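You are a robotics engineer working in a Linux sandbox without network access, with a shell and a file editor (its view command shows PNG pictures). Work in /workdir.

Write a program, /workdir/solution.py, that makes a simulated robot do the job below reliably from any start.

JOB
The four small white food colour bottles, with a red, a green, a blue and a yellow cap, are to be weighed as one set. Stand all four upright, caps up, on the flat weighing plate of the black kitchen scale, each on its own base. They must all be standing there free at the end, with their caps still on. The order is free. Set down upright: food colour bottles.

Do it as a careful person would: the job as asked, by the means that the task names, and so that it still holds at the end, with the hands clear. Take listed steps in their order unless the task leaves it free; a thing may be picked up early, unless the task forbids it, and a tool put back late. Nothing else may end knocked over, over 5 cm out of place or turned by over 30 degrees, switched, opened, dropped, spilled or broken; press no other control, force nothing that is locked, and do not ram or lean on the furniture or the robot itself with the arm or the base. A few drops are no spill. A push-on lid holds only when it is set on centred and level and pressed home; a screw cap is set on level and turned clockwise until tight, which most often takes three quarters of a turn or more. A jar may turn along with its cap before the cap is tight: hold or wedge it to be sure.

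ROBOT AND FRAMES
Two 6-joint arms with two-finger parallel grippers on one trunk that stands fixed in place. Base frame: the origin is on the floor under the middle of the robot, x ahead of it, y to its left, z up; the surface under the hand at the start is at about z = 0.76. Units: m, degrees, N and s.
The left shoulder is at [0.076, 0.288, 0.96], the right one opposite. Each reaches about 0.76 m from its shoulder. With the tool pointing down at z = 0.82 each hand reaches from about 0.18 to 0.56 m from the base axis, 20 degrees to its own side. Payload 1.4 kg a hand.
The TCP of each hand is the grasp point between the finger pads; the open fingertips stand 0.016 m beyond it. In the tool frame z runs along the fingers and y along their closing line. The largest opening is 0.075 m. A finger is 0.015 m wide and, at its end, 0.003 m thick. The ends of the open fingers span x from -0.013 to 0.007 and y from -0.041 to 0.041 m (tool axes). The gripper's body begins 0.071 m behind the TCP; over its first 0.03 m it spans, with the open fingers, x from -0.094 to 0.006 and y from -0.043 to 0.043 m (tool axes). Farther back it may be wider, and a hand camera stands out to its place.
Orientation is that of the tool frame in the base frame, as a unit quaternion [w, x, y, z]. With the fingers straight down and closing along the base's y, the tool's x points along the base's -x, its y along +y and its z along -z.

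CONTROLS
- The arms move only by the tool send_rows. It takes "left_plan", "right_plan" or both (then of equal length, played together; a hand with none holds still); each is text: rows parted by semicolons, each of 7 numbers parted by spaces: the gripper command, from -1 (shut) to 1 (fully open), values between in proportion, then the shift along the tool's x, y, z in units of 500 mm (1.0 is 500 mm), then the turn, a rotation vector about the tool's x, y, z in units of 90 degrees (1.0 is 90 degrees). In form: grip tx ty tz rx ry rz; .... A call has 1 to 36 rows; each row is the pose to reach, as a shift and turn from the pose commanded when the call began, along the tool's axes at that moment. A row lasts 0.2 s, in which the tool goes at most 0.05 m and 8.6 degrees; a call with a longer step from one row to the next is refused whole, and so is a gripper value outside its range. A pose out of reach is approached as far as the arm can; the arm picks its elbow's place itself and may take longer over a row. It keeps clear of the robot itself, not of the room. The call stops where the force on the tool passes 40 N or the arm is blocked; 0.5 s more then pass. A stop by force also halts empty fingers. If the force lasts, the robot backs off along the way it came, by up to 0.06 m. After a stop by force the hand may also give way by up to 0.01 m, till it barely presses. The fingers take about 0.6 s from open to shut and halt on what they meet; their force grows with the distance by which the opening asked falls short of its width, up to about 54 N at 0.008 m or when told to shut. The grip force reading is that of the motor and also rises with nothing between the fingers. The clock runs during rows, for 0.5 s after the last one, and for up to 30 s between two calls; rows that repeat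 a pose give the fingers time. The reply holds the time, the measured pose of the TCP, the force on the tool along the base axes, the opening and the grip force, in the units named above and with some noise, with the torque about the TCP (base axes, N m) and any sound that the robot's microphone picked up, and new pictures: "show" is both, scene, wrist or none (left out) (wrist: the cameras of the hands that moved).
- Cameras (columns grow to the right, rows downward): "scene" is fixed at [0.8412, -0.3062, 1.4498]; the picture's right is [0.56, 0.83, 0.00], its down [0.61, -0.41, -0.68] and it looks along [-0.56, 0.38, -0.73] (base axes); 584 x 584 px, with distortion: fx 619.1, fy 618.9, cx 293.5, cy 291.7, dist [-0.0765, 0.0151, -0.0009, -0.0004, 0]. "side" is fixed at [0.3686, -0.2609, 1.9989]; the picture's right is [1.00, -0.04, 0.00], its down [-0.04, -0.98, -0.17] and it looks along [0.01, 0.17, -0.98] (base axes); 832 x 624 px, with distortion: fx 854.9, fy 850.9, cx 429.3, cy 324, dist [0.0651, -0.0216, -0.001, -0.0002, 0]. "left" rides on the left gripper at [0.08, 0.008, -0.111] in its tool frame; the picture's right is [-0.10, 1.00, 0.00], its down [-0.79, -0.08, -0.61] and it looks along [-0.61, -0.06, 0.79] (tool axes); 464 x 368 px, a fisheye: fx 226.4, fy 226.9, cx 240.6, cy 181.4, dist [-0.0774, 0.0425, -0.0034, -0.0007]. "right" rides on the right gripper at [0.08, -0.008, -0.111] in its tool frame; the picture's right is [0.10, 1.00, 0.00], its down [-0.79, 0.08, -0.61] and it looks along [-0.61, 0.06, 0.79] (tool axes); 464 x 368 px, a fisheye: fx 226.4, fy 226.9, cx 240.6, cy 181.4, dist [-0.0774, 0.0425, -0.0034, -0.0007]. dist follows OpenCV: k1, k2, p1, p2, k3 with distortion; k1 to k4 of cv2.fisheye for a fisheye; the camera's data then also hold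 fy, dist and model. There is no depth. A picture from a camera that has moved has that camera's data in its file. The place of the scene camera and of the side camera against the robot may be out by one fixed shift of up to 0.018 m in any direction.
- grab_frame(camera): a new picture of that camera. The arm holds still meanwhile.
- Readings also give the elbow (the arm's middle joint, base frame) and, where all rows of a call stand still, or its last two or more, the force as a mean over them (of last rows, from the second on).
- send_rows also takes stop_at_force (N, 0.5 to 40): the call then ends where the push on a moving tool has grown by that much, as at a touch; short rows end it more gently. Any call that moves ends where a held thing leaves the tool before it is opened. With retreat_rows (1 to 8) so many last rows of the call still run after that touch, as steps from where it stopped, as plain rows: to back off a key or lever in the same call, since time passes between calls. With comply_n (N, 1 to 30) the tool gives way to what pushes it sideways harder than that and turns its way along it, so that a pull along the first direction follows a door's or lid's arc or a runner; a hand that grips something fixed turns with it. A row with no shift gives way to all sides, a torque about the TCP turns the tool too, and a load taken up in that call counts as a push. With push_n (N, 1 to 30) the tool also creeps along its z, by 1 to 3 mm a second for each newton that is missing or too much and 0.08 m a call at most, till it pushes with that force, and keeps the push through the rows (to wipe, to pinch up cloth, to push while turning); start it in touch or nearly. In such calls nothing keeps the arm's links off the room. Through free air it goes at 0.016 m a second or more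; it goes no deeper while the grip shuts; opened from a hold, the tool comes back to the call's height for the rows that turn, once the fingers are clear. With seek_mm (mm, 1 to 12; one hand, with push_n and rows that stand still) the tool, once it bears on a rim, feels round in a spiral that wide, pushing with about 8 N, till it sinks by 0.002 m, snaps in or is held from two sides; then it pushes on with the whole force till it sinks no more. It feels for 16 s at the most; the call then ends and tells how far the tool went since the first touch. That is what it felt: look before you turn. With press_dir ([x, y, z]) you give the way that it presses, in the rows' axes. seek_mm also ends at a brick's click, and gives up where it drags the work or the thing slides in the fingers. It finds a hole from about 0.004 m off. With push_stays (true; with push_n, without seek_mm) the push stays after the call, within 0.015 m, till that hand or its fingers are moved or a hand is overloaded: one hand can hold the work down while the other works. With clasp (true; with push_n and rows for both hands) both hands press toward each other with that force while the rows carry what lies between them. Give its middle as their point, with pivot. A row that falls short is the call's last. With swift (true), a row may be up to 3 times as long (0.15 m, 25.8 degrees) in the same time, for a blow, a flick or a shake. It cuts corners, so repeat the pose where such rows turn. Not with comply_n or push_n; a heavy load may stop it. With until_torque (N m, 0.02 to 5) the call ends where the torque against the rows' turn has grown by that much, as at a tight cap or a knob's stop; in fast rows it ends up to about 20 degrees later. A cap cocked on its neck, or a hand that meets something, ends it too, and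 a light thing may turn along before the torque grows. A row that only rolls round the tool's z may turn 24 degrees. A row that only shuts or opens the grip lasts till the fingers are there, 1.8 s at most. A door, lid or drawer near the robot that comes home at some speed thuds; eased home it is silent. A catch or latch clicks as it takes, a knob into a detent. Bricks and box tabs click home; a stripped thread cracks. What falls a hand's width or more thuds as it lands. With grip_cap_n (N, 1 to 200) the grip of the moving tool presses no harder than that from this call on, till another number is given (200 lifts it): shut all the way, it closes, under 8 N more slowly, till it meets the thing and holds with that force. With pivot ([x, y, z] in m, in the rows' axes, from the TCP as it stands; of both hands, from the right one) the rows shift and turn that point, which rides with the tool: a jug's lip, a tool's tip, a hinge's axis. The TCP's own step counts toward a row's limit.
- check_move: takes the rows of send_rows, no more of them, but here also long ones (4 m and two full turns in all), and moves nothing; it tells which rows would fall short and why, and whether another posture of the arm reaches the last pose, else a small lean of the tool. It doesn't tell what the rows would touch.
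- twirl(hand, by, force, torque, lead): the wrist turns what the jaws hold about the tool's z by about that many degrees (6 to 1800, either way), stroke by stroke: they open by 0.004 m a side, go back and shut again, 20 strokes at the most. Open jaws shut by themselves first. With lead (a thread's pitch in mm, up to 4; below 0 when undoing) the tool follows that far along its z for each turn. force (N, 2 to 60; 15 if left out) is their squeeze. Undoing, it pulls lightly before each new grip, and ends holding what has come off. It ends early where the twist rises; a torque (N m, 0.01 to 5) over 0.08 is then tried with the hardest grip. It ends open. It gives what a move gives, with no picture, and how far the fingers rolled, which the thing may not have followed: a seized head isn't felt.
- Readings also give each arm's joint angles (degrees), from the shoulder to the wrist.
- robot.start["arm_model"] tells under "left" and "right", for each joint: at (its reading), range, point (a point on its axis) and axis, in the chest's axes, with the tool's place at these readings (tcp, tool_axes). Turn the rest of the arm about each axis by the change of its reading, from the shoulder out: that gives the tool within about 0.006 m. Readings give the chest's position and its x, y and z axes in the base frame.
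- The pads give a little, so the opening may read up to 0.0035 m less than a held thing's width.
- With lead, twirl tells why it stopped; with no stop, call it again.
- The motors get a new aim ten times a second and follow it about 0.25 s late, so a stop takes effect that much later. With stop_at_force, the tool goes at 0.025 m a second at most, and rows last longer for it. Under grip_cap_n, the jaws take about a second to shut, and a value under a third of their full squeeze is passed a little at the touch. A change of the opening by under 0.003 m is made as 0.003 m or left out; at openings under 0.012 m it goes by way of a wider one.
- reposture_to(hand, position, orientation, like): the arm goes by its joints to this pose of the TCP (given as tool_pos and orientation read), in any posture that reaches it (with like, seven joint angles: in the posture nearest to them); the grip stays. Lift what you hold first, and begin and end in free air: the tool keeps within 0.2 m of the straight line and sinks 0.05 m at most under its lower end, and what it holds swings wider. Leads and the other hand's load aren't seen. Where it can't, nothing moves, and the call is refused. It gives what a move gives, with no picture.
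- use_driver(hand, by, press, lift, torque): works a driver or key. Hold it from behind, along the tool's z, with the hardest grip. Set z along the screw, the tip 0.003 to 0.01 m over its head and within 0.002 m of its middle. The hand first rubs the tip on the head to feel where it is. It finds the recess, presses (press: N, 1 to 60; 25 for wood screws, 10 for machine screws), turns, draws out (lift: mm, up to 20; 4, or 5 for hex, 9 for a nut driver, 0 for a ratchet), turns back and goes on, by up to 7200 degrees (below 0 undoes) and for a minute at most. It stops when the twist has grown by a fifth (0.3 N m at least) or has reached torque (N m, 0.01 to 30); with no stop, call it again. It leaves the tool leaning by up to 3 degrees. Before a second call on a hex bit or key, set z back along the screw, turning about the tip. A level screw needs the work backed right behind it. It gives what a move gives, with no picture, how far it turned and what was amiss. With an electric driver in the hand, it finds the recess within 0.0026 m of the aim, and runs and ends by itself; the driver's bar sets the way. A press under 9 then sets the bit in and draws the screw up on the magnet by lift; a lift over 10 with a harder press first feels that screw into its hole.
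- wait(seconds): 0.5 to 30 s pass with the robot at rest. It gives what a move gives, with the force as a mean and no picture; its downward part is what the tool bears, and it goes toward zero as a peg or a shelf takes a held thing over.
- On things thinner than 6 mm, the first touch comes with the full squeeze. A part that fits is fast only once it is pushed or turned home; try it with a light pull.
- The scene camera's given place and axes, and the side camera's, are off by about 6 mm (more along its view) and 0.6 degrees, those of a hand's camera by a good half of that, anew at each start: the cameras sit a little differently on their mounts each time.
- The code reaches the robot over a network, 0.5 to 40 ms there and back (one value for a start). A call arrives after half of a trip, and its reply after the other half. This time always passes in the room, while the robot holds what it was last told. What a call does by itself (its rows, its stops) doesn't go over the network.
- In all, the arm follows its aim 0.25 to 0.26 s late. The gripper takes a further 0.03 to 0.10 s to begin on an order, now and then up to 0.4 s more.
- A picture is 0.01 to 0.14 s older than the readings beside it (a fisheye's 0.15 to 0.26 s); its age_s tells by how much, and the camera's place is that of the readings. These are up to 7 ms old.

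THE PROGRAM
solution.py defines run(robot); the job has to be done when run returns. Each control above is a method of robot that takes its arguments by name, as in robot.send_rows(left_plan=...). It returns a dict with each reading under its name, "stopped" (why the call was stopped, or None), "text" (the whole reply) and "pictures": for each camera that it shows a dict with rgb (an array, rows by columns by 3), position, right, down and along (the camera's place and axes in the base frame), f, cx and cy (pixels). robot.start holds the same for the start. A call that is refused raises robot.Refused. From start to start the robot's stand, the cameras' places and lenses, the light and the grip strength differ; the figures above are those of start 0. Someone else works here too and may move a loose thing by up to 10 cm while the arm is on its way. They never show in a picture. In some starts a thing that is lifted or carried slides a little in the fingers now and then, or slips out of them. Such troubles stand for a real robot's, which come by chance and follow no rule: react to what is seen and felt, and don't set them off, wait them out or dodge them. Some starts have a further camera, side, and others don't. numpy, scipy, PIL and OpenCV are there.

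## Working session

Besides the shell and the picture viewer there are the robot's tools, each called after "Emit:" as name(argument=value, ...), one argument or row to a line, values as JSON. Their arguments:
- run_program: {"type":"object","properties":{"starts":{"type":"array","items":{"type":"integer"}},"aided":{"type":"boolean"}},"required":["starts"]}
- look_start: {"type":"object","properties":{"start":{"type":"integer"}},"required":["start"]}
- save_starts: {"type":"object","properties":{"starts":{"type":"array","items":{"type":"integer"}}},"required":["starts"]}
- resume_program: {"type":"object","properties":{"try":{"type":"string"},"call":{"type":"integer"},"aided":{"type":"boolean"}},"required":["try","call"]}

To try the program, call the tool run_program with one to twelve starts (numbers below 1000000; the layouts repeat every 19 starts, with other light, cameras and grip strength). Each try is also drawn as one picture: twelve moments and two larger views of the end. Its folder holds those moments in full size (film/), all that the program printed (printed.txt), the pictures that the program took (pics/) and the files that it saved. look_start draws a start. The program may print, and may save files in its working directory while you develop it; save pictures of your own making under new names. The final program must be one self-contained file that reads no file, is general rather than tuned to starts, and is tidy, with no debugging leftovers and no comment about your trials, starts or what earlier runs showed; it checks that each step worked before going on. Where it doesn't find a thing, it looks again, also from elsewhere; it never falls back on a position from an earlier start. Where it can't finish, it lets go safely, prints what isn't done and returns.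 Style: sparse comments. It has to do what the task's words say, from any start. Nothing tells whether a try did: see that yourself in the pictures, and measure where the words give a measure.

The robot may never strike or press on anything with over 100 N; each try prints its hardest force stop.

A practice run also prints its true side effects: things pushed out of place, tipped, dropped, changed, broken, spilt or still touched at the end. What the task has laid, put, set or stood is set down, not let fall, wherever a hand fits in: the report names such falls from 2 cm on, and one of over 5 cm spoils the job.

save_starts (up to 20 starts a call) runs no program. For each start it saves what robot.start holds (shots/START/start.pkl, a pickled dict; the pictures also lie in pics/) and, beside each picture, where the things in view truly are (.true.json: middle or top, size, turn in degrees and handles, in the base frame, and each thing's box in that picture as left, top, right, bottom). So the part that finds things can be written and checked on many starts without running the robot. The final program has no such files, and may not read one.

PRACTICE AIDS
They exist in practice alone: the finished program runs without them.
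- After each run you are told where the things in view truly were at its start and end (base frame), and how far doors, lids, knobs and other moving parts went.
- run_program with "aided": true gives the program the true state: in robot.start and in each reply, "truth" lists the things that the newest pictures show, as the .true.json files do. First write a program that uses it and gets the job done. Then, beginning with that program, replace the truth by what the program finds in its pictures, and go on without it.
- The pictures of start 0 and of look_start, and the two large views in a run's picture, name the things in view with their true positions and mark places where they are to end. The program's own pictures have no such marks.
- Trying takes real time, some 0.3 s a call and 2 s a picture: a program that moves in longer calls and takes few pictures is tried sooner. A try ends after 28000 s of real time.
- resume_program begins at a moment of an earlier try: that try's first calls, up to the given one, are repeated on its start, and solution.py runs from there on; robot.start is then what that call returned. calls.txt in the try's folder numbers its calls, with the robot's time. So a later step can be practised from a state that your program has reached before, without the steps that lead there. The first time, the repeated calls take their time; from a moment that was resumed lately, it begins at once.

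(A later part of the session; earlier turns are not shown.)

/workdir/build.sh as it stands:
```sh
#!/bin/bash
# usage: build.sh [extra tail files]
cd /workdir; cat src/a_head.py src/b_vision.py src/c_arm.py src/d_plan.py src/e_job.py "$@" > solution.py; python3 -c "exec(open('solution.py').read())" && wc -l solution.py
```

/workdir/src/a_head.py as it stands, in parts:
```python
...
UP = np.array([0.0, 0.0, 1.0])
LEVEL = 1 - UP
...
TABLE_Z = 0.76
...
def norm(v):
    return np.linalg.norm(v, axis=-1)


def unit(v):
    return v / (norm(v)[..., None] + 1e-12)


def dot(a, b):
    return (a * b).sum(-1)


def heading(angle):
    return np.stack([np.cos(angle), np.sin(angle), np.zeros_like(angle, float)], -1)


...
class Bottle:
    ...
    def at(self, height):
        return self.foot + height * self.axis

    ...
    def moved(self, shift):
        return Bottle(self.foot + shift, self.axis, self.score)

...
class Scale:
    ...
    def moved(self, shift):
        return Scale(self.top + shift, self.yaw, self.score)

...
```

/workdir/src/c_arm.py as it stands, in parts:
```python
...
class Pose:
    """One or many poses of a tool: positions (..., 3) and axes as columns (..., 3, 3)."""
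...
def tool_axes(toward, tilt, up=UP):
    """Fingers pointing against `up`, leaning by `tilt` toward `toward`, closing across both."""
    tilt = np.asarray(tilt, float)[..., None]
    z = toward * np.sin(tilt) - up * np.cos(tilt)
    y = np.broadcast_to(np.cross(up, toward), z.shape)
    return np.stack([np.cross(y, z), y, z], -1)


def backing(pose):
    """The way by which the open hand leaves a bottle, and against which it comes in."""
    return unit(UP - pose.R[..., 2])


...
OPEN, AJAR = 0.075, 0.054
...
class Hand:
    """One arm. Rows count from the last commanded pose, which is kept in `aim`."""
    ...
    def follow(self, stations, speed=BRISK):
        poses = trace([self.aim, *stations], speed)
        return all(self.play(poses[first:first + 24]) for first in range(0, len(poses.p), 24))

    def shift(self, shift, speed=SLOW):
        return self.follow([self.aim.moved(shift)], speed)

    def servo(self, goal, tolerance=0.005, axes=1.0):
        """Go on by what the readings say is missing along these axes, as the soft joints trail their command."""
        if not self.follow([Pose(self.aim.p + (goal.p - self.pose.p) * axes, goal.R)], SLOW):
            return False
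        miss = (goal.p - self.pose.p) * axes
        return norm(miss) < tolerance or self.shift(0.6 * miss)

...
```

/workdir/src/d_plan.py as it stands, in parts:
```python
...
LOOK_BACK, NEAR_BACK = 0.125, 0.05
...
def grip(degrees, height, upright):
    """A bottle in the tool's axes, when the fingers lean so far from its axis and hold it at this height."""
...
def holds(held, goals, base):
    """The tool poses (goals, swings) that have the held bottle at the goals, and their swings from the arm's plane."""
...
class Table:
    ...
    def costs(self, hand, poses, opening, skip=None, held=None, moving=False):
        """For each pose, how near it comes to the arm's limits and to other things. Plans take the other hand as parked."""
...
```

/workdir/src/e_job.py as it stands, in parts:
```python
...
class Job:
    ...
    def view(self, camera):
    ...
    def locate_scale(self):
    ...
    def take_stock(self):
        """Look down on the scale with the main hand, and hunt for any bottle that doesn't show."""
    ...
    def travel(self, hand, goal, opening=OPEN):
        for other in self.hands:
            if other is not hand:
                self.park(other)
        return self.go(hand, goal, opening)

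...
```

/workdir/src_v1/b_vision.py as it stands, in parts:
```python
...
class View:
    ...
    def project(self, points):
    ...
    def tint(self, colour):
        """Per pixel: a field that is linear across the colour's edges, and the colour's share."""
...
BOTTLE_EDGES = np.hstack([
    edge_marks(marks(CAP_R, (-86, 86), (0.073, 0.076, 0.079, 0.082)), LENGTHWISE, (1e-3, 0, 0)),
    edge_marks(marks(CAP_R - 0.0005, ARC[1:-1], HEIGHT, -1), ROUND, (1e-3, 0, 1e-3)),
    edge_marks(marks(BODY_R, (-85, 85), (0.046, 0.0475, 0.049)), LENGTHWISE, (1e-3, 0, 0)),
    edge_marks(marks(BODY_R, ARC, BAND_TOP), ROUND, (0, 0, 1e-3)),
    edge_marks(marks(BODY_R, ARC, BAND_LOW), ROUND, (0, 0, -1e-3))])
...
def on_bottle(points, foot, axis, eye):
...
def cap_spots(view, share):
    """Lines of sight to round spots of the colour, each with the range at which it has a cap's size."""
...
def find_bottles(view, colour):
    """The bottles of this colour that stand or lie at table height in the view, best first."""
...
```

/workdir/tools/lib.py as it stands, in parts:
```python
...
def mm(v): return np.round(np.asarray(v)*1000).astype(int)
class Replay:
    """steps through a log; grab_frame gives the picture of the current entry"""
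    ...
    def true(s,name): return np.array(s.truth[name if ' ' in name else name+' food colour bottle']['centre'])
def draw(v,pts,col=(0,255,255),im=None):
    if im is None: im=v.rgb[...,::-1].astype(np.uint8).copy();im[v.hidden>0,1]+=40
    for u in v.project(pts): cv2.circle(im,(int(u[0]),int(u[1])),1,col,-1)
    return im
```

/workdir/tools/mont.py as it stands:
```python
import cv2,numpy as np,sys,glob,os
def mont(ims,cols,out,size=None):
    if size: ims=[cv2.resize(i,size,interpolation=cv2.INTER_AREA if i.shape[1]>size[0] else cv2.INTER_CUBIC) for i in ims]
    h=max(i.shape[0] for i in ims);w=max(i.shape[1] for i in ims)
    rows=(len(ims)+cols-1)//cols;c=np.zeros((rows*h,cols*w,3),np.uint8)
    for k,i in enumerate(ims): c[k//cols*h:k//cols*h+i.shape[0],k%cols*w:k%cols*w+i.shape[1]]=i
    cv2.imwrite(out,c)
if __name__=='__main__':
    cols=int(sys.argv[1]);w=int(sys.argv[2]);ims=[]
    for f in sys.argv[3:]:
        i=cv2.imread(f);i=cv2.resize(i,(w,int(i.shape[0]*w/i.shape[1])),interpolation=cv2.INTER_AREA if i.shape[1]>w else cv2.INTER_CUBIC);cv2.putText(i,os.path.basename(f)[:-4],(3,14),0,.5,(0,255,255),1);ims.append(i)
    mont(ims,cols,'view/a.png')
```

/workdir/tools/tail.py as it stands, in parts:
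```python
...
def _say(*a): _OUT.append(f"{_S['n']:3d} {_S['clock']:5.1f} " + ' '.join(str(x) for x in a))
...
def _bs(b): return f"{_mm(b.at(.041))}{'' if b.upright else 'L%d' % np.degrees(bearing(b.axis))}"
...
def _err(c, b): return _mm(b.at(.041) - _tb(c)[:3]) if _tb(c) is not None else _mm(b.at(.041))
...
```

```bash
cd /workdir && for s in 3 6 11; do echo == $s; grep -v -e route -e ' firm True' -e ' align' -e ' down' runs/013_start$s/debug.txt | cut -c1-190 | head -70; done
```

```text
== 3
  4  10.0   !! MOVED ['blue', 'food'] [630  40 801   0] -> [678   1 776  90]
  5  11.4   !! MOVED ['blue', 'food'] [678   1 776  90] -> [675  -9 776  90]
  5  11.4   !! STOP None ['right hand out of reach, approached as far as the arm can: row 4 (row 4: the arm is stretched; short by 0.011 m and 0.0 degrees)']
  5  11.4 PRELUDE knocked blue -7
 12  22.3 stock scale [ 2 -8] -3 s0.97 {'scene': [10, -27]} r[ -3 -14]s1.00 g[ -3 -14]s1.00 b[ -5 -13]Ls1.00 y[ -4 -12]s1.00
 12  22.3 plan blue left 11.31 t142 h34 w0.054 beds [670 -22 776]L-13 0.3s
 17  30.3  sight False blue offset [0 0 0] err [ -5 -13   0] [670 -22 776]L-13 s1.00
 17  30.3 plan None 1.5s
 21  38.5 stock scale [ 2 -8] -3 s0.97 {'scene': [10, -27]} r[ -3 -14]s1.00 g[ -3 -14]s1.00 b[ -5 -13]Ls1.00 y[ -4 -12]s1.00
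 21  38.5 plan yellow right 0.95 t35 h33 w0.075 spots [626 -82 801] 0.8s
 24  43.1  sight True yellow offset [ 3 13 -1] err [-1  1 -1] [626 -82 801] s0.77
 24  43.1 plan yellow right 1.05 t42 h33 w0.075 spots [626 -82 801] 1.4s
 26  46.3  sight True yellow offset [ 1 13  1] err [-3  1  1] [626 -82 801] s1.00
 29  52.2  pick True t43 h39 err[-3 -1  0] true z/tilt [802   1] w0.0307 loose=False fit[1 0 1]
 32  55.2  hold 1.16 [ 580 -340  801]
 46  69.4  touch True off [ 1 -1 -2] dz [-3.9 -3.9 -3.  -4.7 -3.  -0.4  0.2] t43 h39 err[ 0 -1 -1] true z/tilt [802   2] w0.0307 loose=False fit[1 1 1]
 52  76.1 stock scale [ 2 -8] -3 s0.97 {'scene': [10, -27]} r[ -3 -14]s1.00 g[ -3 -14]s1.00 b[ -5 -13]Ls1.00 y[-4 -8]s0.96
 52  76.1 plan blue left 11.96 t142 h34 w0.075 beds [670 -22 776]L-13 0.3s
 57  84.1  sight False blue offset [0 0 0] err [ -5 -13   0] [670 -22 776]L-13 s1.00
 57  84.1 plan None 1.4s
 61  92.2 stock scale [ 2 -8] -3 s0.97 {'scene': [10, -27]} r[ -3 -14]s1.00 g[ -3 -14]s1.00 b[ -5 -13]Ls1.00 y[-4 -8]s0.96
 61  92.2 plan yellow right 0.07 t27 h33 w0.075 slots [ 579 -335  801] 0.6s
 64  96.2  sight True yellow offset [ 6  8 -5] err [ 2  1 -5] [ 579 -335  801] s0.74
 64  96.2 plan yellow right 0.07 t27 h33 w0.075 slots [ 579 -335  801] 0.8s
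 66  98.8  sight True yellow offset [ 4  7 -3] err [ 1 -1 -3] [ 579 -335  801] s1.00
 69 104.0  pick True t27 h30 err[ 0 -2 -4] true z/tilt [802   1] w0.0311 loose=False fit[-1  1 -1]
 72 106.8  hold 0.09 [ 503 -206  819]
 86 118.7  touch True off [2 2 0] dz [-14.7  -3.9  -4.8  -3.   -3.5  -0.7   0.2] t27 h30 err[-2  1 -4] true z/tilt [820   1] w0.0304 loose=False fit[-1  0 -1]
 92 125.6 stock scale [ 2 -8] -3 s0.97 {'scene': [10, -27]} r[ -3 -14]s1.00 g[ -3 -14]s1.00 b[ -5 -13]Ls1.00 y[ -3 -11]s1.00m19
 92 125.6 plan green right 0.22 t27 h33 w0.075 slots [487  66 801] 0.7s
 95 130.0  sight True green offset [-1 17  0] err [-5  3  0] [487  66 801] s0.76
 95 130.0 plan green right 0.22 t27 h33 w0.075 slots [487  66 801] 0.6s
 97 132.4  sight True green offset [-1 16  1] err [-4  2  1] [487  66 801] s0.92
101 138.8  pick True t28 h32 err[-2  1  0] true z/tilt [802   4] w0.0302 loose=False fit[ 0  1 -1]
104 141.7  hold 0.41 [ 506 -136  819]
122 157.3  touch True off [ 0  0 -3] dz [-1.4 -3.7 -5.  -4.  -1.8 -0.1  0.1] t28 h32 err[-1 -1 -3] true z/tilt [820   3] w0.0302 loose=False fit[ 0  0 -1]
128 164.5 stock scale [ 2 -8] -3 s0.97 {'scene': [10, -27]} r[ -3 -14]s1.00 g[ -3 -12]s0.99m24 b[ -5 -13]Ls1.00 y[ -3 -10]s1.00m19
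128 164.5 plan red right 0.00 t18 h33 w0.075 slots [357  26 801] 0.6s
131 168.3  sight True red offset [-1 17 -4] err [-4  3 -4] [357  26 801] s0.78
131 168.3 plan red right 0.00 t18 h33 w0.075 slots [357  26 801] 0.5s
133 170.7  sight True red offset [ 0 14  0] err [-4  1  0] [357  26 801] s0.92
136 176.1  pick True t19 h31 err[-2  0 -1] true z/tilt [802   3] w0.0307 loose=False fit[ 0  0 -1]
139 178.8  hold 0.19 [ 433 -203  819]
155 193.4  touch True off [4 0 2] dz [-3.8 -4.4 -2.1 -0.3 -0.1 -0.3  0.5] t19 h31 err[-1 -1  1] true z/tilt [820   3] w0.0302 loose=False fit[0 0 1]
161 199.3 stock scale [ 2 -8] -3 s0.97 {'scene': [10, -27]} r[ -2 -11]s1.00m17 g[ -3 -11]s0.99m24 b[ -5 -13]Ls1.00 y[ -3 -10]s1.00m19
161 199.3 plan blue left 12.73 t142 h34 w0.075 beds [670 -22 776]L-13 0.8s
166 207.8  sight False blue offset [0 0 0] err [ -5 -13   0] [670 -22 776]L-13 s1.00
166 207.8 plan None 1.3s
170 215.9 stock scale [ 2 -8] -3 s0.97 {'scene': [10, -27]} r[ -2 -11]s1.00m17 g[ -3 -12]s0.99m24 b[ -5 -13]Ls1.00 y[ -3 -11]s1.00m19
170 215.9 plan blue left 14.74 t142 h34 w0.075 beds [670 -22 776]L-13 0.7s
175 224.3  sight False blue offset [0 0 0] err [ -5 -13   0] [670 -22 776]L-12 s1.00
175 224.3 plan None 1.1s
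179 232.2 stock scale [ 2 -8] -3 s0.97 {'scene': [10, -27]} r[ -2 -11]s1.00m17 g[ -3 -11]s0.99m24 b[ -5 -13]Ls1.00 y[ -3 -10]s1.00m19
179 232.2 plan blue left 16.71 t142 h34 w0.075 beds [670 -22 776]L-13 0.7s
184 240.5  sight False blue offset [0 0 0] err [ -5 -13   0] [670 -22 776]L-13 s1.00
184 240.5 plan None 1.4s
188 248.6 stock scale [ 2 -8] -3 s0.97 {'scene': [10, -27]} r[ -2 -11]s1.00m17 g[ -3 -11]s1.00m24 b[ -5 -13]Ls1.00 y[ -3 -11]s1.00m19
188 248.6 plan blue left 18.73 t142 h34 w0.075 beds [670 -22 776]L-13 0.8s
193 257.1  sight False blue offset [0 0 0] err [ -5 -13   0] [670 -22 776]L-13 s1.00
193 257.1 plan None 1.5s
197 265.4 stock scale [ 2 -8] -3 s0.97 {'scene': [10, -27]} r[ -2 -11]s1.00m17 g[ -3 -11]s0.99m24 b[ -5 -13]Ls1.00 y[ -3 -11]s1.00m19
197 265.4 plan blue left 20.73 t142 h34 w0.075 beds [670 -22 776]L-13 0.8s
202 273.9  sight False blue offset [0 0 0] err [ -5 -13   0] [670 -22 776]L-13 s1.00
202 273.9 plan None 1.5s
206 282.1 stock scale [ 2 -8] -3 s0.97 {'scene': [10, -27]} r[ -2 -11]s1.00m17 g[ -3 -11]s1.00m24 b[ -5 -13]Ls1.00 y[ -3 -11]s1.00m19
206 282.1 plan blue left 22.73 t142 h34 w0.075 beds [670 -22 776]L-13 0.6s
211 290.1  sight False blue offset [0 0 0] err [ -5 -13   0] [670 -22 776]L-13 s1.00
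211 290.1 plan None 1.4s
215 298.2 stock scale [ 2 -8] -3 s0.97 {'scene': [10, -27]} r[ -2 -11]s1.00m17 g[ -3 -12]s1.00m24 b[ -5 -13]Ls1.00 y[ -3 -10]s1.00m19
215 298.2 plan blue left 24.73 t142 h34 w0.075 beds [670 -22 776]L-13 0.6s
== 6
  2   5.7   !! STOP None ['right hand out of reach, approached as far as the arm can: row 14 (row 14: the arm is stretched; short by 0.02 m and 3.0 degrees)']
  4  10.6   !! MOVED ['blue', 'food'] [630  40 801   0] -> [667   1 776  90]
  5  12.9 PRELUDE knocked blue -65
 12  23.8 stock scale [-1 -5] -2 s0.96 {'scene': [-9, -18]} r[  2 -18]s1.00 g[  0 -19]s0.99 b[ -4 -15]Ls0.98 y[ -3 -14]s0.94
 12  23.8 plan yellow right 0.05 t35 h33 w0.075 slots [627 -84 801] 0.2s
 15  27.8  sight True yellow offset [-5 18  4] err [-7  3  4] [627 -84 801] s0.76
 15  27.8 plan yellow right 0.08 t35 h33 w0.075 slots [627 -84 801] 1.3s
 17  30.8  sight True yellow offset [-5 15  4] err [-8  1  4] [627 -84 801] s1.00
 20  36.0  pick True t36 h35 err[-7 -2  3] true z/tilt [802   1] w0.031 loose=False fit[0 3 0]
 23  38.9  hold 0.07 [ 500 -202  819]
 39  52.6  touch True off [ 2  0 -2] dz [-2.1 -3.5 -4.1 -5.  -3.1 -0.5  0.2] t36 h35 err[-7 -2  1] true z/tilt [820   2] w0.0306 loose=False fit[0 0 0]
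 45  58.9 stock scale [-1 -5] -2 s0.96 {'scene': [-9, -18]} r[  2 -18]s1.00 g[  0 -19]s0.99 b[ -4 -15]Ls0.99 y[  1 -10]s1.00m11
 45  58.9 plan green right 0.12 t35 h33 w0.075 slots [490  61 801] 0.3s
 48  63.2  sight True green offset [-7 18  5] err [-7 -1  5] [490  61 801] s0.80
 48  63.2 plan green right 0.12 t35 h33 w0.075 slots [490  61 801] 0.6s
 50  65.6  sight True green offset [-6 14  6] err [-6 -4  6] [490  61 801] s0.99
 53  70.3  pick True t36 h34 err[-6 -6  5] true z/tilt [802   2] w0.0313 loose=False fit[ 0 -1  0]
 56  73.1  hold 0.52 [ 503 -132  819]
 73  88.4  touch True off [ 3  2 -3] dz [-3.3 -4.9 -3.1 -4.9 -3.3 -0.3  0.2] t36 h34 err[-7  0  2] true z/tilt [820   2] w0.0313 loose=False fit[0 0 1]
 79  95.2 stock scale [-1 -5] -2 s0.96 {'scene': [-9, -18]} r[  2 -18]s1.00 g[  1 -13]s1.00m13 b[ -4 -15]Ls0.98 y[  1 -10]s1.00m11
 79  95.2 plan red right 0.00 t18 h33 w0.075 slots [362  22 801] 0.2s
 82  99.0  sight True red offset [-8 20  2] err [-6  2  2] [362  22 801] s0.78
 82  99.0 plan red right 0.00 t18 h33 w0.075 slots [362  22 801] 0.9s
 84 101.7  sight True red offset [-9 17  6] err [-7 -1  6] [362  22 801] s0.92
 87 106.6  pick True t19 h30 err[-5 -3  5] true z/tilt [802   2] w0.0306 loose=False fit[0 1 0]
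 90 109.4  hold 0.18 [ 430 -199  819]
106 124.3  touch True off [ 0  0 -3] dz [-2.4 -3.4 -4.9 -3.8 -2.4 -0.2  0.1] t19 h30 err[-5 -3  2] true z/tilt [820   2] w0.0306 loose=False fit[0 0 0]
112 130.3 stock scale [-1 -5] -2 s0.96 {'scene': [-9, -18]} r[  2 -11]s1.00m12 g[  1 -13]s1.00m13 b[ -4 -15]Ls0.99 y[  1 -10]s1.00m11
112 130.3 plan None 0.2s
114 134.1 plan None 0.2s
== 11
  4  10.3   !! MOVED ['blue', 'food'] [580  40 801   0] -> [618  -1 776  90]
  5  12.7 PRELUDE knocked blue -79
 12  22.4 stock scale [-4  4] -0 s0.93 {'scene': [-6, 2]} r[-2  7]s1.00 g[0 6]s1.00 b[1 6]Ls1.00 y[1 5]s0.84
 12  22.4 plan blue left 9.29 t130 h34 w0.075 beds [619   5 776]L-57 0.4s
 16  29.6  sight False blue offset [0 0 0] err [1 6 0] [619   5 776]L-57 s1.00
 16  29.6 plan None 0.7s
 20  36.2 stock scale [-4  4] -0 s0.93 {'scene': [-6, 2]} r[-2  6]s1.00 g[0 6]s1.00 b[1 6]Ls1.00 y[1 5]s0.84
 20  36.2 plan blue left 11.26 t130 h34 w0.075 beds [619   5 776]L-57 0.4s
 24  43.2  sight False blue offset [0 0 0] err [1 6 0] [619   5 776]L-57 s1.00
 24  43.2 plan None 0.7s
 28  49.7 stock scale [-4  4] -0 s0.93 {'scene': [-6, 2]} r[-2  7]s1.00 g[0 6]s1.00 b[1 6]Ls1.00 y[1 5]s0.84
 28  49.7 plan yellow right 0.01 t27 h33 w0.075 slots [581 -65 801] 0.8s
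 32  53.9  sight True yellow offset [-6  9 10] err [-5 13 10] [581 -65 801] s0.73
 32  53.9 plan yellow right 0.02 t27 h33 w0.075 slots [581 -65 801] 2.4s
 34  58.0  sight True yellow offset [-9  4 10] err [-8  9 10] [581 -65 801] s0.98
 36  63.3   !! MOVED ['yellow', 'food'] [580 -70 801   0] -> [577 -64 802   3]
 37  63.3  pick True t27 h29 err[-4  2  9] true z/tilt [802   3] w0.0309 loose=False fit[1 3 2]
 40  66.2  hold 0.09 [ 449 -191  819]
 55  79.1  touch True off [3 1 0] dz [-0.1 -4.4 -4.3 -4.2 -3.5 -0.3  0.3] t27 h29 err[-4  1  9] true z/tilt [820   2] w0.0309 loose=False fit[1 0 2]
 61  85.4 stock scale [-4  4] -0 s0.93 {'scene': [-6, 2]} r[-2  7]s1.00 g[0 6]s1.00 b[1 6]Ls1.00 y[0 5]s0.98m17
 61  85.4 plan green right 0.18 t27 h33 w0.075 slots [440  86 801] 0.7s
 64  89.6  sight True green offset [-12   8  13] err [-12  14  13] [440  86 801] s0.75
 64  89.6 plan green right 0.18 t27 h33 w0.075 slots [440  86 801] 0.6s
 66  91.9  sight True green offset [-12   1  12] err [-12   7  12] [440  86 801] s0.90
 69  96.7  pick True t28 h32 err[-9  4 11] true z/tilt [802   3] w0.0304 loose=False fit[1 0 2]
 72  99.6  hold 0.37 [ 450 -121  819]
 87 112.5  touch True off [0 0 2] dz [-2.2 -1.4 -3.6 -3.6 -3.5 -0.4  0.2] t28 h32 err[-6  2 13] true z/tilt [820   2] w0.0304 loose=False fit[3 0 5]
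 93 119.1 stock scale [-4  4] -0 s0.93 {'scene': [-6, 2]} r[-2  6]s1.00 g[0 4]s1.00m18 b[1 6]Ls1.00 y[0 5]s0.99m17
 93 119.1 plan red right 0.00 t18 h33 w0.075 slots [308  46 801] 0.9s
 96 123.2  sight True red offset [-13  12   8] err [-14  18   8] [308  46 801] s0.86
 96 123.2 plan red right 0.00 t18 h33 w0.075 slots [308  46 801] 0.6s
 98 125.7  sight True red offset [-12   3   9] err [-14  10   9] [308  46 801] s0.98
101 130.5  pick True t19 h32 err[-12   9   8] true z/tilt [802   3] w0.0313 loose=False fit[0 0 1]
104 133.2  hold 0.22 [ 379 -190  819]
120 147.8  touch True off [ 3  1 -3] dz [-4.3 -3.2 -4.4 -4.1 -1.7 -0.2  0.5] t19 h32 err[-4  2  5] true z/tilt [820   2] w0.0313 loose=False fit[0 0 1]
126 153.7 stock scale [-4  4] -0 s0.93 {'scene': [-6, 2]} r[-1  4]s1.00m21 g[0 4]s1.00m18 b[1 6]Ls1.00 y[0 5]s0.97m17
126 153.7 plan blue left 12.24 t142 h34 w0.075 beds [619   5 776]L-57 0.8s
130 161.1  sight False blue offset [0 0 0] err [1 6 0] [619   5 776]L-57 s1.00
130 161.1 plan None 0.9s
134 167.8 stock scale [-4  4] -0 s0.93 {'scene': [-6, 2]} r[-1  4]s1.00m21 g[0 4]s1.00m18 b[1 6]Ls1.00 y[-1  5]s0.95m17
134 167.8 plan blue left 14.24 t142 h34 w0.075 beds [619   5 776]L-57 0.9s
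138 175.4  sight False blue offset [0 0 0] err [1 6 0] [619   5 776]L-57 s0.99
138 175.4 plan None 0.9s
142 182.2 stock scale [-4  4] -0 s0.93 {'scene': [-6, 2]} r[-1  4]s1.00m21 g[0 4]s1.00m18 b[1 6]Ls1.00 y[0 5]s0.95m17
142 182.2 plan blue left 16.24 t142 h34 w0.075 beds [619   5 776]L-57 0.9s
146 189.8  sight False blue offset [0 0 0] err [1 6 0] [619   5 776]L-57 s0.99
146 189.8 plan None 0.9s
150 196.5 stock scale [-4  4] -0 s0.93 {'scene': [-6, 2]} r[-1  4]s1.00m21 g[0 4]s1.00m18 b[1 6]Ls1.00 y[-1  5]s0.95m17
150 196.5 plan blue left 18.24 t142 h34 w0.075 beds [619   5 776]L-57 0.9s
154 204.2  sight False blue offset [0 0 0] err [1 6 0] [619   5 776]L-57 s1.00
154 204.2 plan None 0.9s
158 211.0 stock scale [-4  4] -0 s0.93 {'scene': [-6, 2]} r[-1  4]s1.00m21 g[0 4]s1.00m18 b[1 6]Ls1.00 y[-1  5]s0.96m17
158 211.0 plan blue left 20.24 t142 h34 w0.075 beds [619   5 776]L-57 0.9s
162 218.8  sight False blue offset [0 0 0] err [1 6 0] [619   5 776]L-57 s0.99
162 218.8 plan None 0.9s
166 225.5 stock scale [-4  4] -0 s0.93 {'scene': [-6, 2]} r[-1  4]s1.00m21 g[0 4]s1.00m18 b[1 6]Ls1.00 y[0 5]s0.98m17
166 225.5 plan blue left 22.24 t142 h34 w0.075 beds [619   5 776]L-57 0.7s
170 233.0  sight False blue offset [0 0 0] err [1 6 0] [619   5 776]L-57 s1.00
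170 233.0 plan None 0.8s
174 239.6 stock scale [-4  4] -0 s0.93 {'scene': [-6, 2]} r[-1  4]s1.00m21 g[0 4]s1.00m18 b[1 6]Ls1.00 y[0 5]s0.95m17
174 239.6 plan blue left 24.24 t142 h34 w0.075 beds [619   5 776]L-57 0.9s
178 247.2  sight False blue offset [0 0 0] err [1 6 0] [619   5 776]L-57 s0.99
178 247.2 plan None 0.9s
182 253.9 stock scale [-4  4] -0 s0.93 {'scene': [-6, 2]} r[-1  4]s1.00m21 g[0 4]s1.00m18 b[1 6]Ls1.00 y[-1  5]s0.96m17
182 253.9 plan blue left 26.24 t142 h34 w0.075 beds [619   5 776]L-57 0.9s
186 261.5  sight False blue offset [0 0 0] err [1 6 0] [619   5 776]L-57 s1.00
186 261.5 plan None 1.0s
190 268.4 stock scale [-4  4] -0 s0.93 {'scene': [-6, 2]} r[-1  4]s1.00m21 g[0 5]s1.00m18 b[1 6]Ls1.00 y[-1  5]s0.94m17
190 268.4 plan blue left 28.24 t142 h34 w0.075 beds [619   5 776]L-57 0.8s
194 275.7  sight False blue offset [0 0 0] err [1 6 0] [619   5 776]L-57 s1.00
```

```bash
cd /workdir && cat tools/pic.py; cat > tools/tl.py <<'EOF'
from lib import *
ims=[]
for run,n,c in [a.split(':') for a in sys.argv[1:]]:
    R=Replay(run)
    for s in R:
        if s.n==int(n) and s.cam:
            v=R.job.view(s.cam);tint=v.tint(c)
            sp=list(cap_spots(v,tint[1]));tr=s.true(c)
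            print(run,n,s.cam,'true',mm(tr),'range',mm(norm(tr-v.eye)),'spots',[(v.project(v.eye+r*.2).round().tolist(),mm(d)) for r,d in sp][:6])
            im=None
            for b in find_bottles(v,c)[:3]:
                print('   found',mm(b.at(.041)),b.axis,round(b.score,2))
                if im is None: im=draw(v,on_bottle(BOTTLE_EDGES[0],b.foot,b.axis,v.eye))
            if im is None: im=draw(v,tr[None])
            ims.append(cv2.resize(im,None,fx=1.4,fy=1.4))
cv2.imwrite('view/a.png',np.hstack(ims))
EOF
python3 tools/tl.py 013_start3:17:blue 013_start11:16:blue
```

```text
from lib import *
import os
# pic.py RUN COLS WIDTH n n n ... : montage of the pictures of these calls
R=Replay(sys.argv[1]);want=[int(a) for a in sys.argv[4:]];fs=[]
for s in R:
    if s.n in want and s.i in s.files:
        f=f'view/{s.n}{s.cam}.png';cv2.imwrite(f,cv2.imread(s.files[s.i]));fs.append(f)
os.system(f'python3 tools/mont.py {sys.argv[2]} {sys.argv[3]} '+' '.join(fs))
013_start3 17 left true [675  -9 776] range 241 spots [([255.0, 72.0], np.int64(377)), ([439.0, 146.0], np.int64(453)), ([455.0, 145.0], np.int64(566)), ([431.0, 146.0], np.int64(506)), ([450.0, 146.0], np.int64(506))]
   found [884 306 865] [-0.8 -0.6 -0. ] 0.57
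   found [850 334 828] [0. 0. 1.] 0.37
   found [887 301 824] [ 0. -0.  1.] 0.33
013_start11 16 left true [618  -1 776] range 248 spots [([238.0, 80.0], np.int64(1012)), ([236.0, 81.0], np.int64(1012)), ([235.0, 82.0], np.int64(1012)), ([232.0, 83.0], np.int64(1012)), ([233.0, 93.0], np.int64(453))]
   found [659 -68 774] [-0.6  0.8  0. ] 0.3
```

View /workdir/view/a.png

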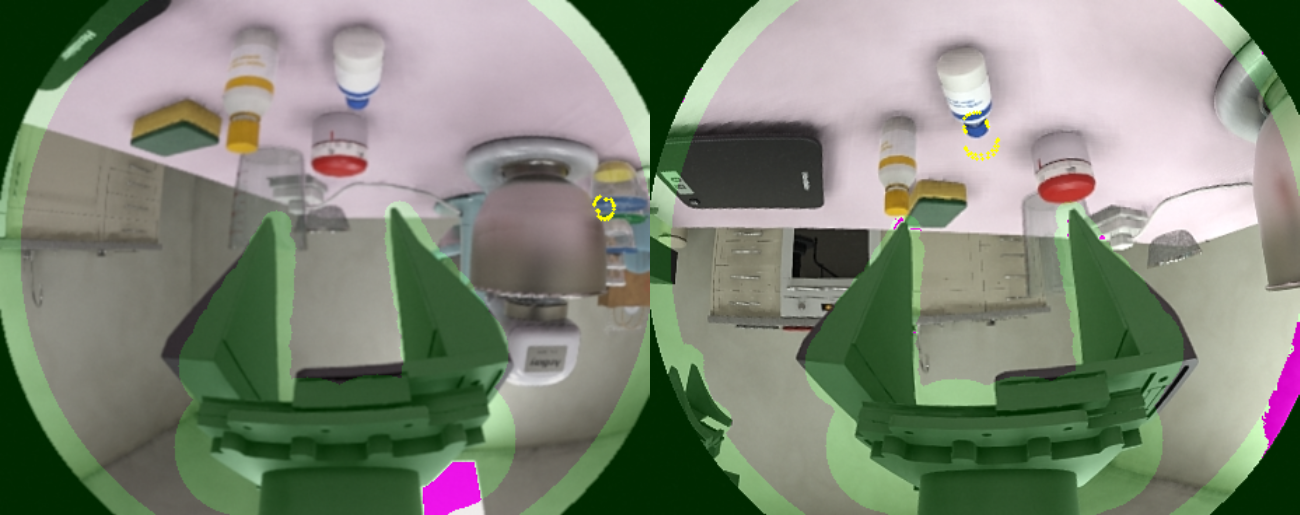

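```bash
cd /workdir && cat > tools/exp_look.py <<'EOF'


def knock(tap, colour, ang):
    T = {t['name'].split()[0]: np.array(t['centre']) for t in tap.start['truth'] if 'bottle' in t['name']}
    hand = Hand(tap, 'right'); home = hand.aim
    left = Hand(tap, 'left'); left.follow([left.rest])
    d = heading(ang); p = T[colour] * LEVEL
    out = unit((p - hand.linkage.base) * LEVEL); r = norm((p - hand.linkage.base) * LEVEL)
    R = tool_axes(out, np.clip((r - 0.35) * 3.5, 0.2, 0.9))
    tip = R @ np.array([-0.003, 0, 0.012])
    a = Pose(p - 0.045 * d + (TABLE_Z + 0.076) * UP - tip, R)
    hand.opening = 0.0
    hand.follow([Pose(a.p * LEVEL + 0.93 * UP, R), a.moved(0.02 * UP)]); hand.servo(a)
    hand.shift(0.068 * d); hand.shift(0.08 * UP)
    _say('PRELUDE knocked', colour, round(np.degrees(ang)))
    hand.opening = OPEN
    hand.follow([home]); r = tap.wait(seconds=2)
    tap.start = {**tap.start, **{k: v for k, v in r.items() if k not in ('pictures', 'truth')}}


def _run(tap):
    rng = np.random.default_rng(int(abs(tap.start['right_tool_pos'][0] * 1e4)))
    colour = rng.choice(['green', 'blue', 'yellow'])
    knock(tap, colour, np.radians({'green': 35, 'blue': 35, 'yellow': 25}[colour]))
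    job = Job(tap); job.locate_scale(); job.take_stock()
    b = job.table.bottles[colour]; hand = job.main
    for deg in (90, 105, 115, 122, 130, 142):
        grasp = holds(grip(deg, 0.034, False), [b], hand.linkage.base)[0][0, 0]
        for back in (LOOK_BACK, NEAR_BACK):
            pose = grasp.moved(back * backing(grasp))
            if job.table.costs(hand, pose[None], OPEN, colour)[0] < 20 and job.travel(hand, pose):
                v = job.view(hand.side); f = find_bottles(v, colour)
                _say('LOOK', colour, deg, back, 'elev', round(np.degrees(np.arccos(dot(unit(b.at(.06) - v.eye), b.axis)))), [(_err(colour, x), _bs(x), round(x.score, 2)) for x in f[:1]])
EOF
./build.sh tools/tail.py tools/exp_look.py
```

```text
1502 solution.py
```

Emit:
run_program(
  starts=[7,10,5,8],
  aided=true,
)

```text
start 7: the program ran to its end; ended at 23 s after 12 calls; force stops 0; side effects: none; picture: runs/014_start7/film.png
truly, at the start (base frame, m): red food colour bottle middle [0.26, -0.01, 0.801], turned -90.0 degrees; kitchen scale pan top [0.368, -0.21, 0.778], turned -90.0 degrees; green food colour bottle middle [0.39, 0.03, 0.801], turned -90.0 degrees; blue food colour bottle middle [0.53, -0.01, 0.801], turned -90.0 degrees; yellow food colour bottle middle [0.53, -0.12, 0.801], turned -90.0 degrees; lid middle [0.26, -0.01, 0.838], turned -90.0 degrees; lid middle [0.39, 0.03, 0.838], turned -90.0 degrees; kitchen scale tare button middle [0.264, -0.265, 0.779], slid to -0.0 (shut 0.0, open 0.002); kitchen scale middle [0.35, -0.21, 0.769], turned -90.0 degrees; lid middle [0.53, -0.01, 0.838], turned -90.0 degrees; lid middle [0.53, -0.12, 0.838], turned -90.0 degrees; sponge middle [0.61, -0.27, 0.776]
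truly, at the end (base frame, m): red food colour bottle middle [0.26, -0.01, 0.801], turned -90.0 degrees; kitchen scale pan top [0.368, -0.21, 0.778], turned -90.0 degrees; green food colour bottle middle [0.39, 0.03, 0.801], turned -90.0 degrees; blue food colour bottle middle [0.53, -0.01, 0.801], turned -88.0 degrees; yellow food colour bottle middle [0.53, -0.12, 0.801], turned -90.0 degrees; kitchen scale tare button middle [0.264, -0.265, 0.779], slid to -0.0 (shut 0.0, open 0.002); kitchen scale middle [0.35, -0.21, 0.769], turned -90.0 degrees; lid middle [0.26, -0.01, 0.838], turned -90.0 degrees; lid middle [0.53, -0.12, 0.838], turned -90.0 degrees; lid middle [0.39, 0.03, 0.838], turned -90.0 degrees; clamshell lid middle [0.484, 0.625, 1.026], turned to 180.0 degrees (shut 0.0, open 180.0); lid middle [0.53, -0.01, 0.838], turned -88.0 degrees; sponge middle [0.61, -0.27, 0.776]; paper gift bag middle [0.49, 0.631, 0.894]; piping template sheet middle [0.507, 0.634, 0.897], its own corners [[0.472, 0.717, 0.76], [0.539, 0.55, 0.76], [0.531, 0.547, 1.036], [0.464, 0.714, 1.036]], 15% lying open
truly, parts that move: kitchen scale tare button slides from 0 (shut) to 2 (open) mm: -0 at the start, -0 to -0 on the way, -0 at the end; dial turns from 0 (shut) to 355 (open) degrees: 0 at the start, 0 to 0 on the way, 0 at the end; white mixer whisk turns from 0 (shut) to 360 (open) degrees: 0 at the start, 0 to 0 on the way, 0 at the end; white mixer planetary hub turns from 0 (shut) to 360 (open) degrees: -0 at the start, -0 to -0 on the way, -0 at the end; clamshell lid turns from 0 (shut) to 180 (open) degrees: 180 at the start, 180 to 180 on the way, 180 at the end

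start 10: the program ran to its end; ended at 42 s after 30 calls; force stops 0; side effects: colour yellow tipped; picture: runs/014_start10/film.png
truly, at the start (base frame, m): red food colour bottle middle [0.26, -0.01, 0.801], turned -90.0 degrees; kitchen scale pan top [0.368, -0.21, 0.778], turned -90.0 degrees; green food colour bottle middle [0.39, 0.03, 0.801], turned -90.0 degrees; blue food colour bottle middle [0.53, -0.01, 0.801], turned -90.0 degrees; yellow food colour bottle middle [0.53, -0.12, 0.801], turned -90.0 degrees; lid middle [0.39, 0.03, 0.838], turned -90.0 degrees; lid middle [0.26, -0.01, 0.838], turned -90.0 degrees; kitchen scale tare button middle [0.264, -0.265, 0.779], slid to -0.0 (shut 0.0, open 0.002); kitchen scale middle [0.35, -0.21, 0.769], turned -90.0 degrees; lid middle [0.53, -0.01, 0.838], turned -90.0 degrees; lid middle [0.53, -0.12, 0.838], turned -90.0 degrees; sponge middle [0.61, -0.27, 0.776]; dial middle [0.699, -0.105, 0.808], turned to 0.0 degrees (shut 0.0, open 355.0); kitchen timer middle [0.699, -0.105, 0.777], turned -90.0 degrees
truly, at the end (base frame, m): red food colour bottle middle [0.26, -0.01, 0.801], turned -90.0 degrees; kitchen scale pan top [0.368, -0.21, 0.778], turned -90.0 degrees; green food colour bottle middle [0.39, 0.03, 0.801], turned -90.0 degrees; blue food colour bottle middle [0.53, -0.01, 0.801], turned -90.0 degrees; yellow food colour bottle middle [0.544, -0.052, 0.776], turned 129.0 degrees; lid middle [0.53, -0.01, 0.838], turned -90.0 degrees; lid middle [0.573, -0.029, 0.776], turned 129.0 degrees; lid middle [0.39, 0.03, 0.838], turned -90.0 degrees; dial middle [0.699, -0.105, 0.808], turned to 0.0 degrees (shut 0.0, open 355.0); kitchen timer middle [0.699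, -0.105, 0.777], turned -90.0 degrees; sponge middle [0.61, -0.27, 0.776]; kitchen scale middle [0.35, -0.21, 0.769], turned -90.0 degrees; lid middle [0.26, -0.01, 0.838], turned -90.0 degrees; kitchen scale tare button middle [0.264, -0.265, 0.779], slid to -0.0 (shut 0.0, open 0.002); measuring jug middle [0.8, -0.25, 0.832], turned -60.0 degrees; clamshell lid middle [0.484, 0.625, 1.026], turned to 180.0 degrees (shut 0.0, open 180.0)
truly, parts that move: kitchen scale tare button slides from 0 (shut) to 2 (open) mm: -0 at the start, -0 to -0 on the way, -0 at the end; dial turns from 0 (shut) to 355 (open) degrees: 0 at the start, 0 to 0 on the way, 0 at the end; clamshell lid turns from 0 (shut) to 180 (open) degrees: 180 at the start, 180 to 180 on the way, 180 at the end

start 5: the program ran to its end; ended at 35 s after 24 calls; force stops 0; side effects: colour yellow tipped; picture: runs/014_start5/film.png
truly, at the start (base frame, m): red food colour bottle middle [0.31, 0.04, 0.801], turned -90.0 degrees; kitchen scale pan top [0.418, -0.16, 0.778], turned -90.0 degrees; green food colour bottle middle [0.44, 0.08, 0.801], turned -90.0 degrees; blue food colour bottle middle [0.58, 0.04, 0.801], turned -90.0 degrees; yellow food colour bottle middle [0.58, -0.07, 0.801], turned -90.0 degrees; lid middle [0.31, 0.04, 0.838], turned -90.0 degrees; lid middle [0.44, 0.08, 0.838], turned -90.0 degrees; kitchen scale tare button middle [0.314, -0.215, 0.779], slid to -0.0 (shut 0.0, open 0.002); kitchen scale middle [0.4, -0.16, 0.769], turned -90.0 degrees; lid middle [0.58, 0.04, 0.838], turned -90.0 degrees; lid middle [0.58, -0.07, 0.838], turned -90.0 degrees; sponge middle [0.66, -0.22, 0.776]
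truly, at the end (base frame, m): red food colour bottle middle [0.31, 0.04, 0.801], turned -90.0 degrees; kitchen scale pan top [0.418, -0.16, 0.778], turned -90.0 degrees; green food colour bottle middle [0.44, 0.08, 0.801], turned -90.0 degrees; blue food colour bottle middle [0.58, 0.04, 0.801], turned -90.0 degrees; yellow food colour bottle middle [0.601, -0.014, 0.776], turned 125.0 degrees; lid middle [0.58, 0.04, 0.838], turned -90.0 degrees; lid middle [0.631, 0.007, 0.776], turned 125.0 degrees; dial middle [0.749, -0.055, 0.808], turned to 0.0 degrees (shut 0.0, open 355.0); lid middle [0.44, 0.08, 0.838], turned -90.0 degrees; kitchen timer middle [0.749, -0.055, 0.777], turned -90.0 degrees; sponge middle [0.66, -0.22, 0.776]; kitchen scale middle [0.4, -0.16, 0.769], turned -90.0 degrees; lid middle [0.31, 0.04, 0.838], turned -90.0 degrees; measuring jug middle [0.85, -0.2, 0.832], turned -60.0 degrees; kitchen scale tare button middle [0.314, -0.215, 0.779], slid to -0.0 (shut 0.0, open 0.002); white mixer bowl middle [0.86, 0.208, 0.866], turned -83.0 degrees
truly, parts that move: kitchen scale tare button slides from 0 (shut) to 2 (open) mm: -0 at the start, -0 to -0 on the way, -0 at the end; clamshell lid turns from 0 (shut) to 180 (open) degrees: 180 at the start, 180 to 180 on the way, 180 at the end; dial turns from 0 (shut) to 355 (open) degrees: 0 at the start, 0 to 0 on the way, 0 at the end; white mixer whisk turns from 0 (shut) to 360 (open) degrees: 0 at the start, 0 to 0 on the way, 0 at the end; white mixer planetary hub turns from 0 (shut) to 360 (open) degrees: -0 at the start, -0 to -0 on the way, -0 at the end

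start 8: the program ran to its end; ended at 36 s after 25 calls; force stops 0; side effects: colour green tipped; picture: runs/014_start8/film.png
truly, at the start (base frame, m): red food colour bottle middle [0.31, 0.04, 0.801], turned -90.0 degrees; kitchen scale pan top [0.418, -0.16, 0.778], turned -90.0 degrees; green food colour bottle middle [0.44, 0.08, 0.801], turned -90.0 degrees; blue food colour bottle middle [0.58, 0.04, 0.801], turned -90.0 degrees; yellow food colour bottle middle [0.58, -0.07, 0.801], turned -90.0 degrees; lid middle [0.31, 0.04, 0.838], turned -90.0 degrees; lid middle [0.44, 0.08, 0.838], turned -90.0 degrees; kitchen scale tare button middle [0.314, -0.215, 0.779], slid to -0.0 (shut 0.0, open 0.002); kitchen scale middle [0.4, -0.16, 0.769], turned -90.0 degrees; lid middle [0.58, 0.04, 0.838], turned -90.0 degrees; lid middle [0.58, -0.07, 0.838], turned -90.0 degrees; sponge middle [0.66, -0.22, 0.776]
truly, at the end (base frame, m): red food colour bottle middle [0.31, 0.04, 0.801], turned -90.0 degrees; kitchen scale pan top [0.418, -0.16, 0.778], turned -90.0 degrees; green food colour bottle middle [0.486, 0.103, 0.776], turned -59.0 degrees; blue food colour bottle middle [0.58, 0.04, 0.801], turned -90.0 degrees; yellow food colour bottle middle [0.58, -0.07, 0.801], turned -90.0 degrees; lid middle [0.58, 0.04, 0.838], turned -90.0 degrees; lid middle [0.518, 0.123, 0.776], turned -59.0 degrees; lid middle [0.31, 0.04, 0.838], turned -90.0 degrees; lid middle [0.58, -0.07, 0.838], turned -90.0 degrees; kitchen scale middle [0.4, -0.16, 0.769], turned -90.0 degrees; kitchen scale tare button middle [0.314, -0.215, 0.779], slid to -0.0 (shut 0.0, open 0.002); dial middle [0.749, -0.055, 0.808], turned to 0.0 degrees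 (shut 0.0, open 355.0); kitchen timer middle [0.749, -0.055, 0.777], turned -90.0 degrees; sponge middle [0.66, -0.22, 0.776]; white mixer bowl middle [0.86, 0.208, 0.866], turned -83.0 degrees; white mixer planetary hub middle [0.86, 0.208, 0.961], turned to -0.0 degrees (shut 0.0, open 360.0)
truly, parts that move: kitchen scale tare button slides from 0 (shut) to 2 (open) mm: -0 at the start, -0 to -0 on the way, -0 at the end; dial turns from 0 (shut) to 355 (open) degrees: 0 at the start, 0 to 0 on the way, 0 at the end; white mixer whisk turns from 0 (shut) to 360 (open) degrees: 0 at the start, 0 to 0 on the way, 0 at the end; white mixer planetary hub turns from 0 (shut) to 360 (open) degrees: -0 at the start, -0 to -0 on the way, -0 at the end; clamshell lid turns from 0 (shut) to 180 (open) degrees: 180 at the start, 180 to 180 on the way, 180 at the end
```

```bash
cd /workdir && cat runs/014_*/debug.txt | grep -e LOOK -e stock -e PRELUDE | cut -c1-170
```

```text
  5  11.4 PRELUDE knocked yellow 25
 12  20.7 stock scale [7 1] 1 s0.94 {'scene': [-6, 5]} r[ 6 -6]s0.99 g[ 3 -7]s0.96 b[ 0 -7]s0.86 y[ 0 -8]Ls1.00
 14  25.1 LOOK yellow 105 0.05 elev 46 [(array([150, 217,  71]), '[694 165 847]L-134', 0.53)]
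 16  27.3 LOOK yellow 115 0.125 elev 48 [(array([  25, -145,   33]), '[ 569 -197  809]L-86', 0.31)]
 18  29.7 LOOK yellow 115 0.05 elev 40 [(array([107, 168,  76]), '[651 116 852]L-129', 0.5)]
 20  31.6 LOOK yellow 122 0.125 elev 43 [(array([170, 115, -78]), '[714  63 698]L165', 0.29)]
 22  33.8 LOOK yellow 122 0.05 elev 35 [(array([118, 176,  69]), '[662 124 845]L-135', 0.69)]
 24  35.8 LOOK yellow 130 0.125 elev 38 [(array([   8, -148,   40]), '[ 552 -200  816]L-82', 0.37)]
 26  37.8 LOOK yellow 130 0.05 elev 27 [(array([149, 258,  44]), '[693 206 820]L-108', 0.52)]
 28  39.7 LOOK yellow 142 0.125 elev 29 [(array([ -60, -168,   56]), '[ 484 -220  832]L5', 0.51)]
 30  41.5 LOOK yellow 142 0.05 elev 18 [(array([  47, -169,   22]), '[ 591 -221  798]L166', 0.31)]
  5  11.6 PRELUDE knocked yellow 25
 12  21.4 stock scale [0 3] 1 s0.93 {'scene': [-8, 4]} r[-4 -6]s0.90 g[ 2 -1]s0.99 b[-1  0]s1.00 y[-2  1]Ls0.92
 14  25.6 LOOK yellow 122 0.125 elev 44 [(array([  80, -269,  -40]), '[ 681 -283  736]L102', 0.34)]
 16  27.7 LOOK yellow 122 0.05 elev 34 [(array([120, 214,  68]), '[721 200 844]L-131', 0.64)]
 18  29.7 LOOK yellow 130 0.125 elev 38 [(array([  56, -234,   -9]), '[ 657 -248  767]L101', 0.32)]
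 20  31.5 LOOK yellow 130 0.05 elev 27 [(array([159, 275,  48]), '[760 261 824]L-130', 0.53)]
 22  33.5 LOOK yellow 142 0.125 elev 28 [(array([ 77, 166,  79]), '[678 152 855]L-126', 0.47)]
 24  35.3 LOOK yellow 142 0.05 elev 18 [(array([  25, -188,    9]), '[ 626 -202  785]L110', 0.31)]
  5  12.0 PRELUDE knocked blue 35
 12  21.9 stock scale [3 8] 4 s0.93 {'scene': [4, 12]} r[4 4]s1.00 g[3 4]s0.97 b[2 5]s0.89 y[2 6]s0.84
  5  11.8 PRELUDE knocked green 35
 13  22.8 stock scale [15 -4] -3 s0.91 {'scene': [12, -12]} r[15 -6]s1.00 g[14 -6]Ls0.94 b[15 -6]s0.93 y[15 -6]s0.94
 15  27.3 LOOK green 115 0.05 elev 39 [(array([155, 143, -63]), '[641 246 713]L-105', 0.3)]
 17  28.9 LOOK green 122 0.125 elev 44 [(array([271, 204,  79]), '[757 307 855]', 0.37)]
 19  30.5 LOOK green 122 0.05 elev 35 [(array([97, 63, -3]), '[583 166 773]L-147', 0.24)]
 21  32.1 LOOK green 130 0.125 elev 38 [(array([274, 212,  74]), '[760 315 850]', 0.57)]
 23  33.8 LOOK green 130 0.05 elev 28 []
 25  35.7 LOOK green 142 0.125 elev 31 []
```

```bash
cd /workdir && cat > tools/crop.py <<'EOF'
from lib import *
ims=[]
for run,ns,c in [a.split(':') for a in sys.argv[1:]]:
    R=Replay(run)
    for s in R:
        if str(s.n) in ns.split(',') and s.cam:
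            v=R.job.view(s.cam);tr=s.true(c);u=v.project(tr).astype(int)
            im=v.rgb[...,::-1].astype(np.uint8).copy();im=cv2.copyMakeBorder(im,60,60,60,60,0)
            crop=lambda im:cv2.resize(im[u[1]+10:u[1]+110,u[0]+20:u[0]+100],None,fx=3,fy=3,interpolation=cv2.INTER_CUBIC)
            a=crop(im);b=a.copy()
            for f in [f for f in find_bottles(v,c) if norm(f.middle-tr)<.06][:1]:
                for p in v.project(on_bottle(BOTTLE_EDGES[0],f.foot,f.axis,v.eye)): cv2.circle(b,tuple(((p-u+(40,50)+.5)*3-.5).round().astype(int)),1,(0,0,255),-1)
                cv2.putText(b,f'{f.score:.2f} {mm(f.at(.041)-tr)}',(2,14),0,.5,(0,0,0))
            ims.append(np.vstack([a,b]))
cv2.imwrite('view/a.png',np.hstack(ims))
EOF
python3 tools/crop.py 014_start10:14,16,24,28:yellow 014_start8:17,23:green
```

```text
(no output)
```

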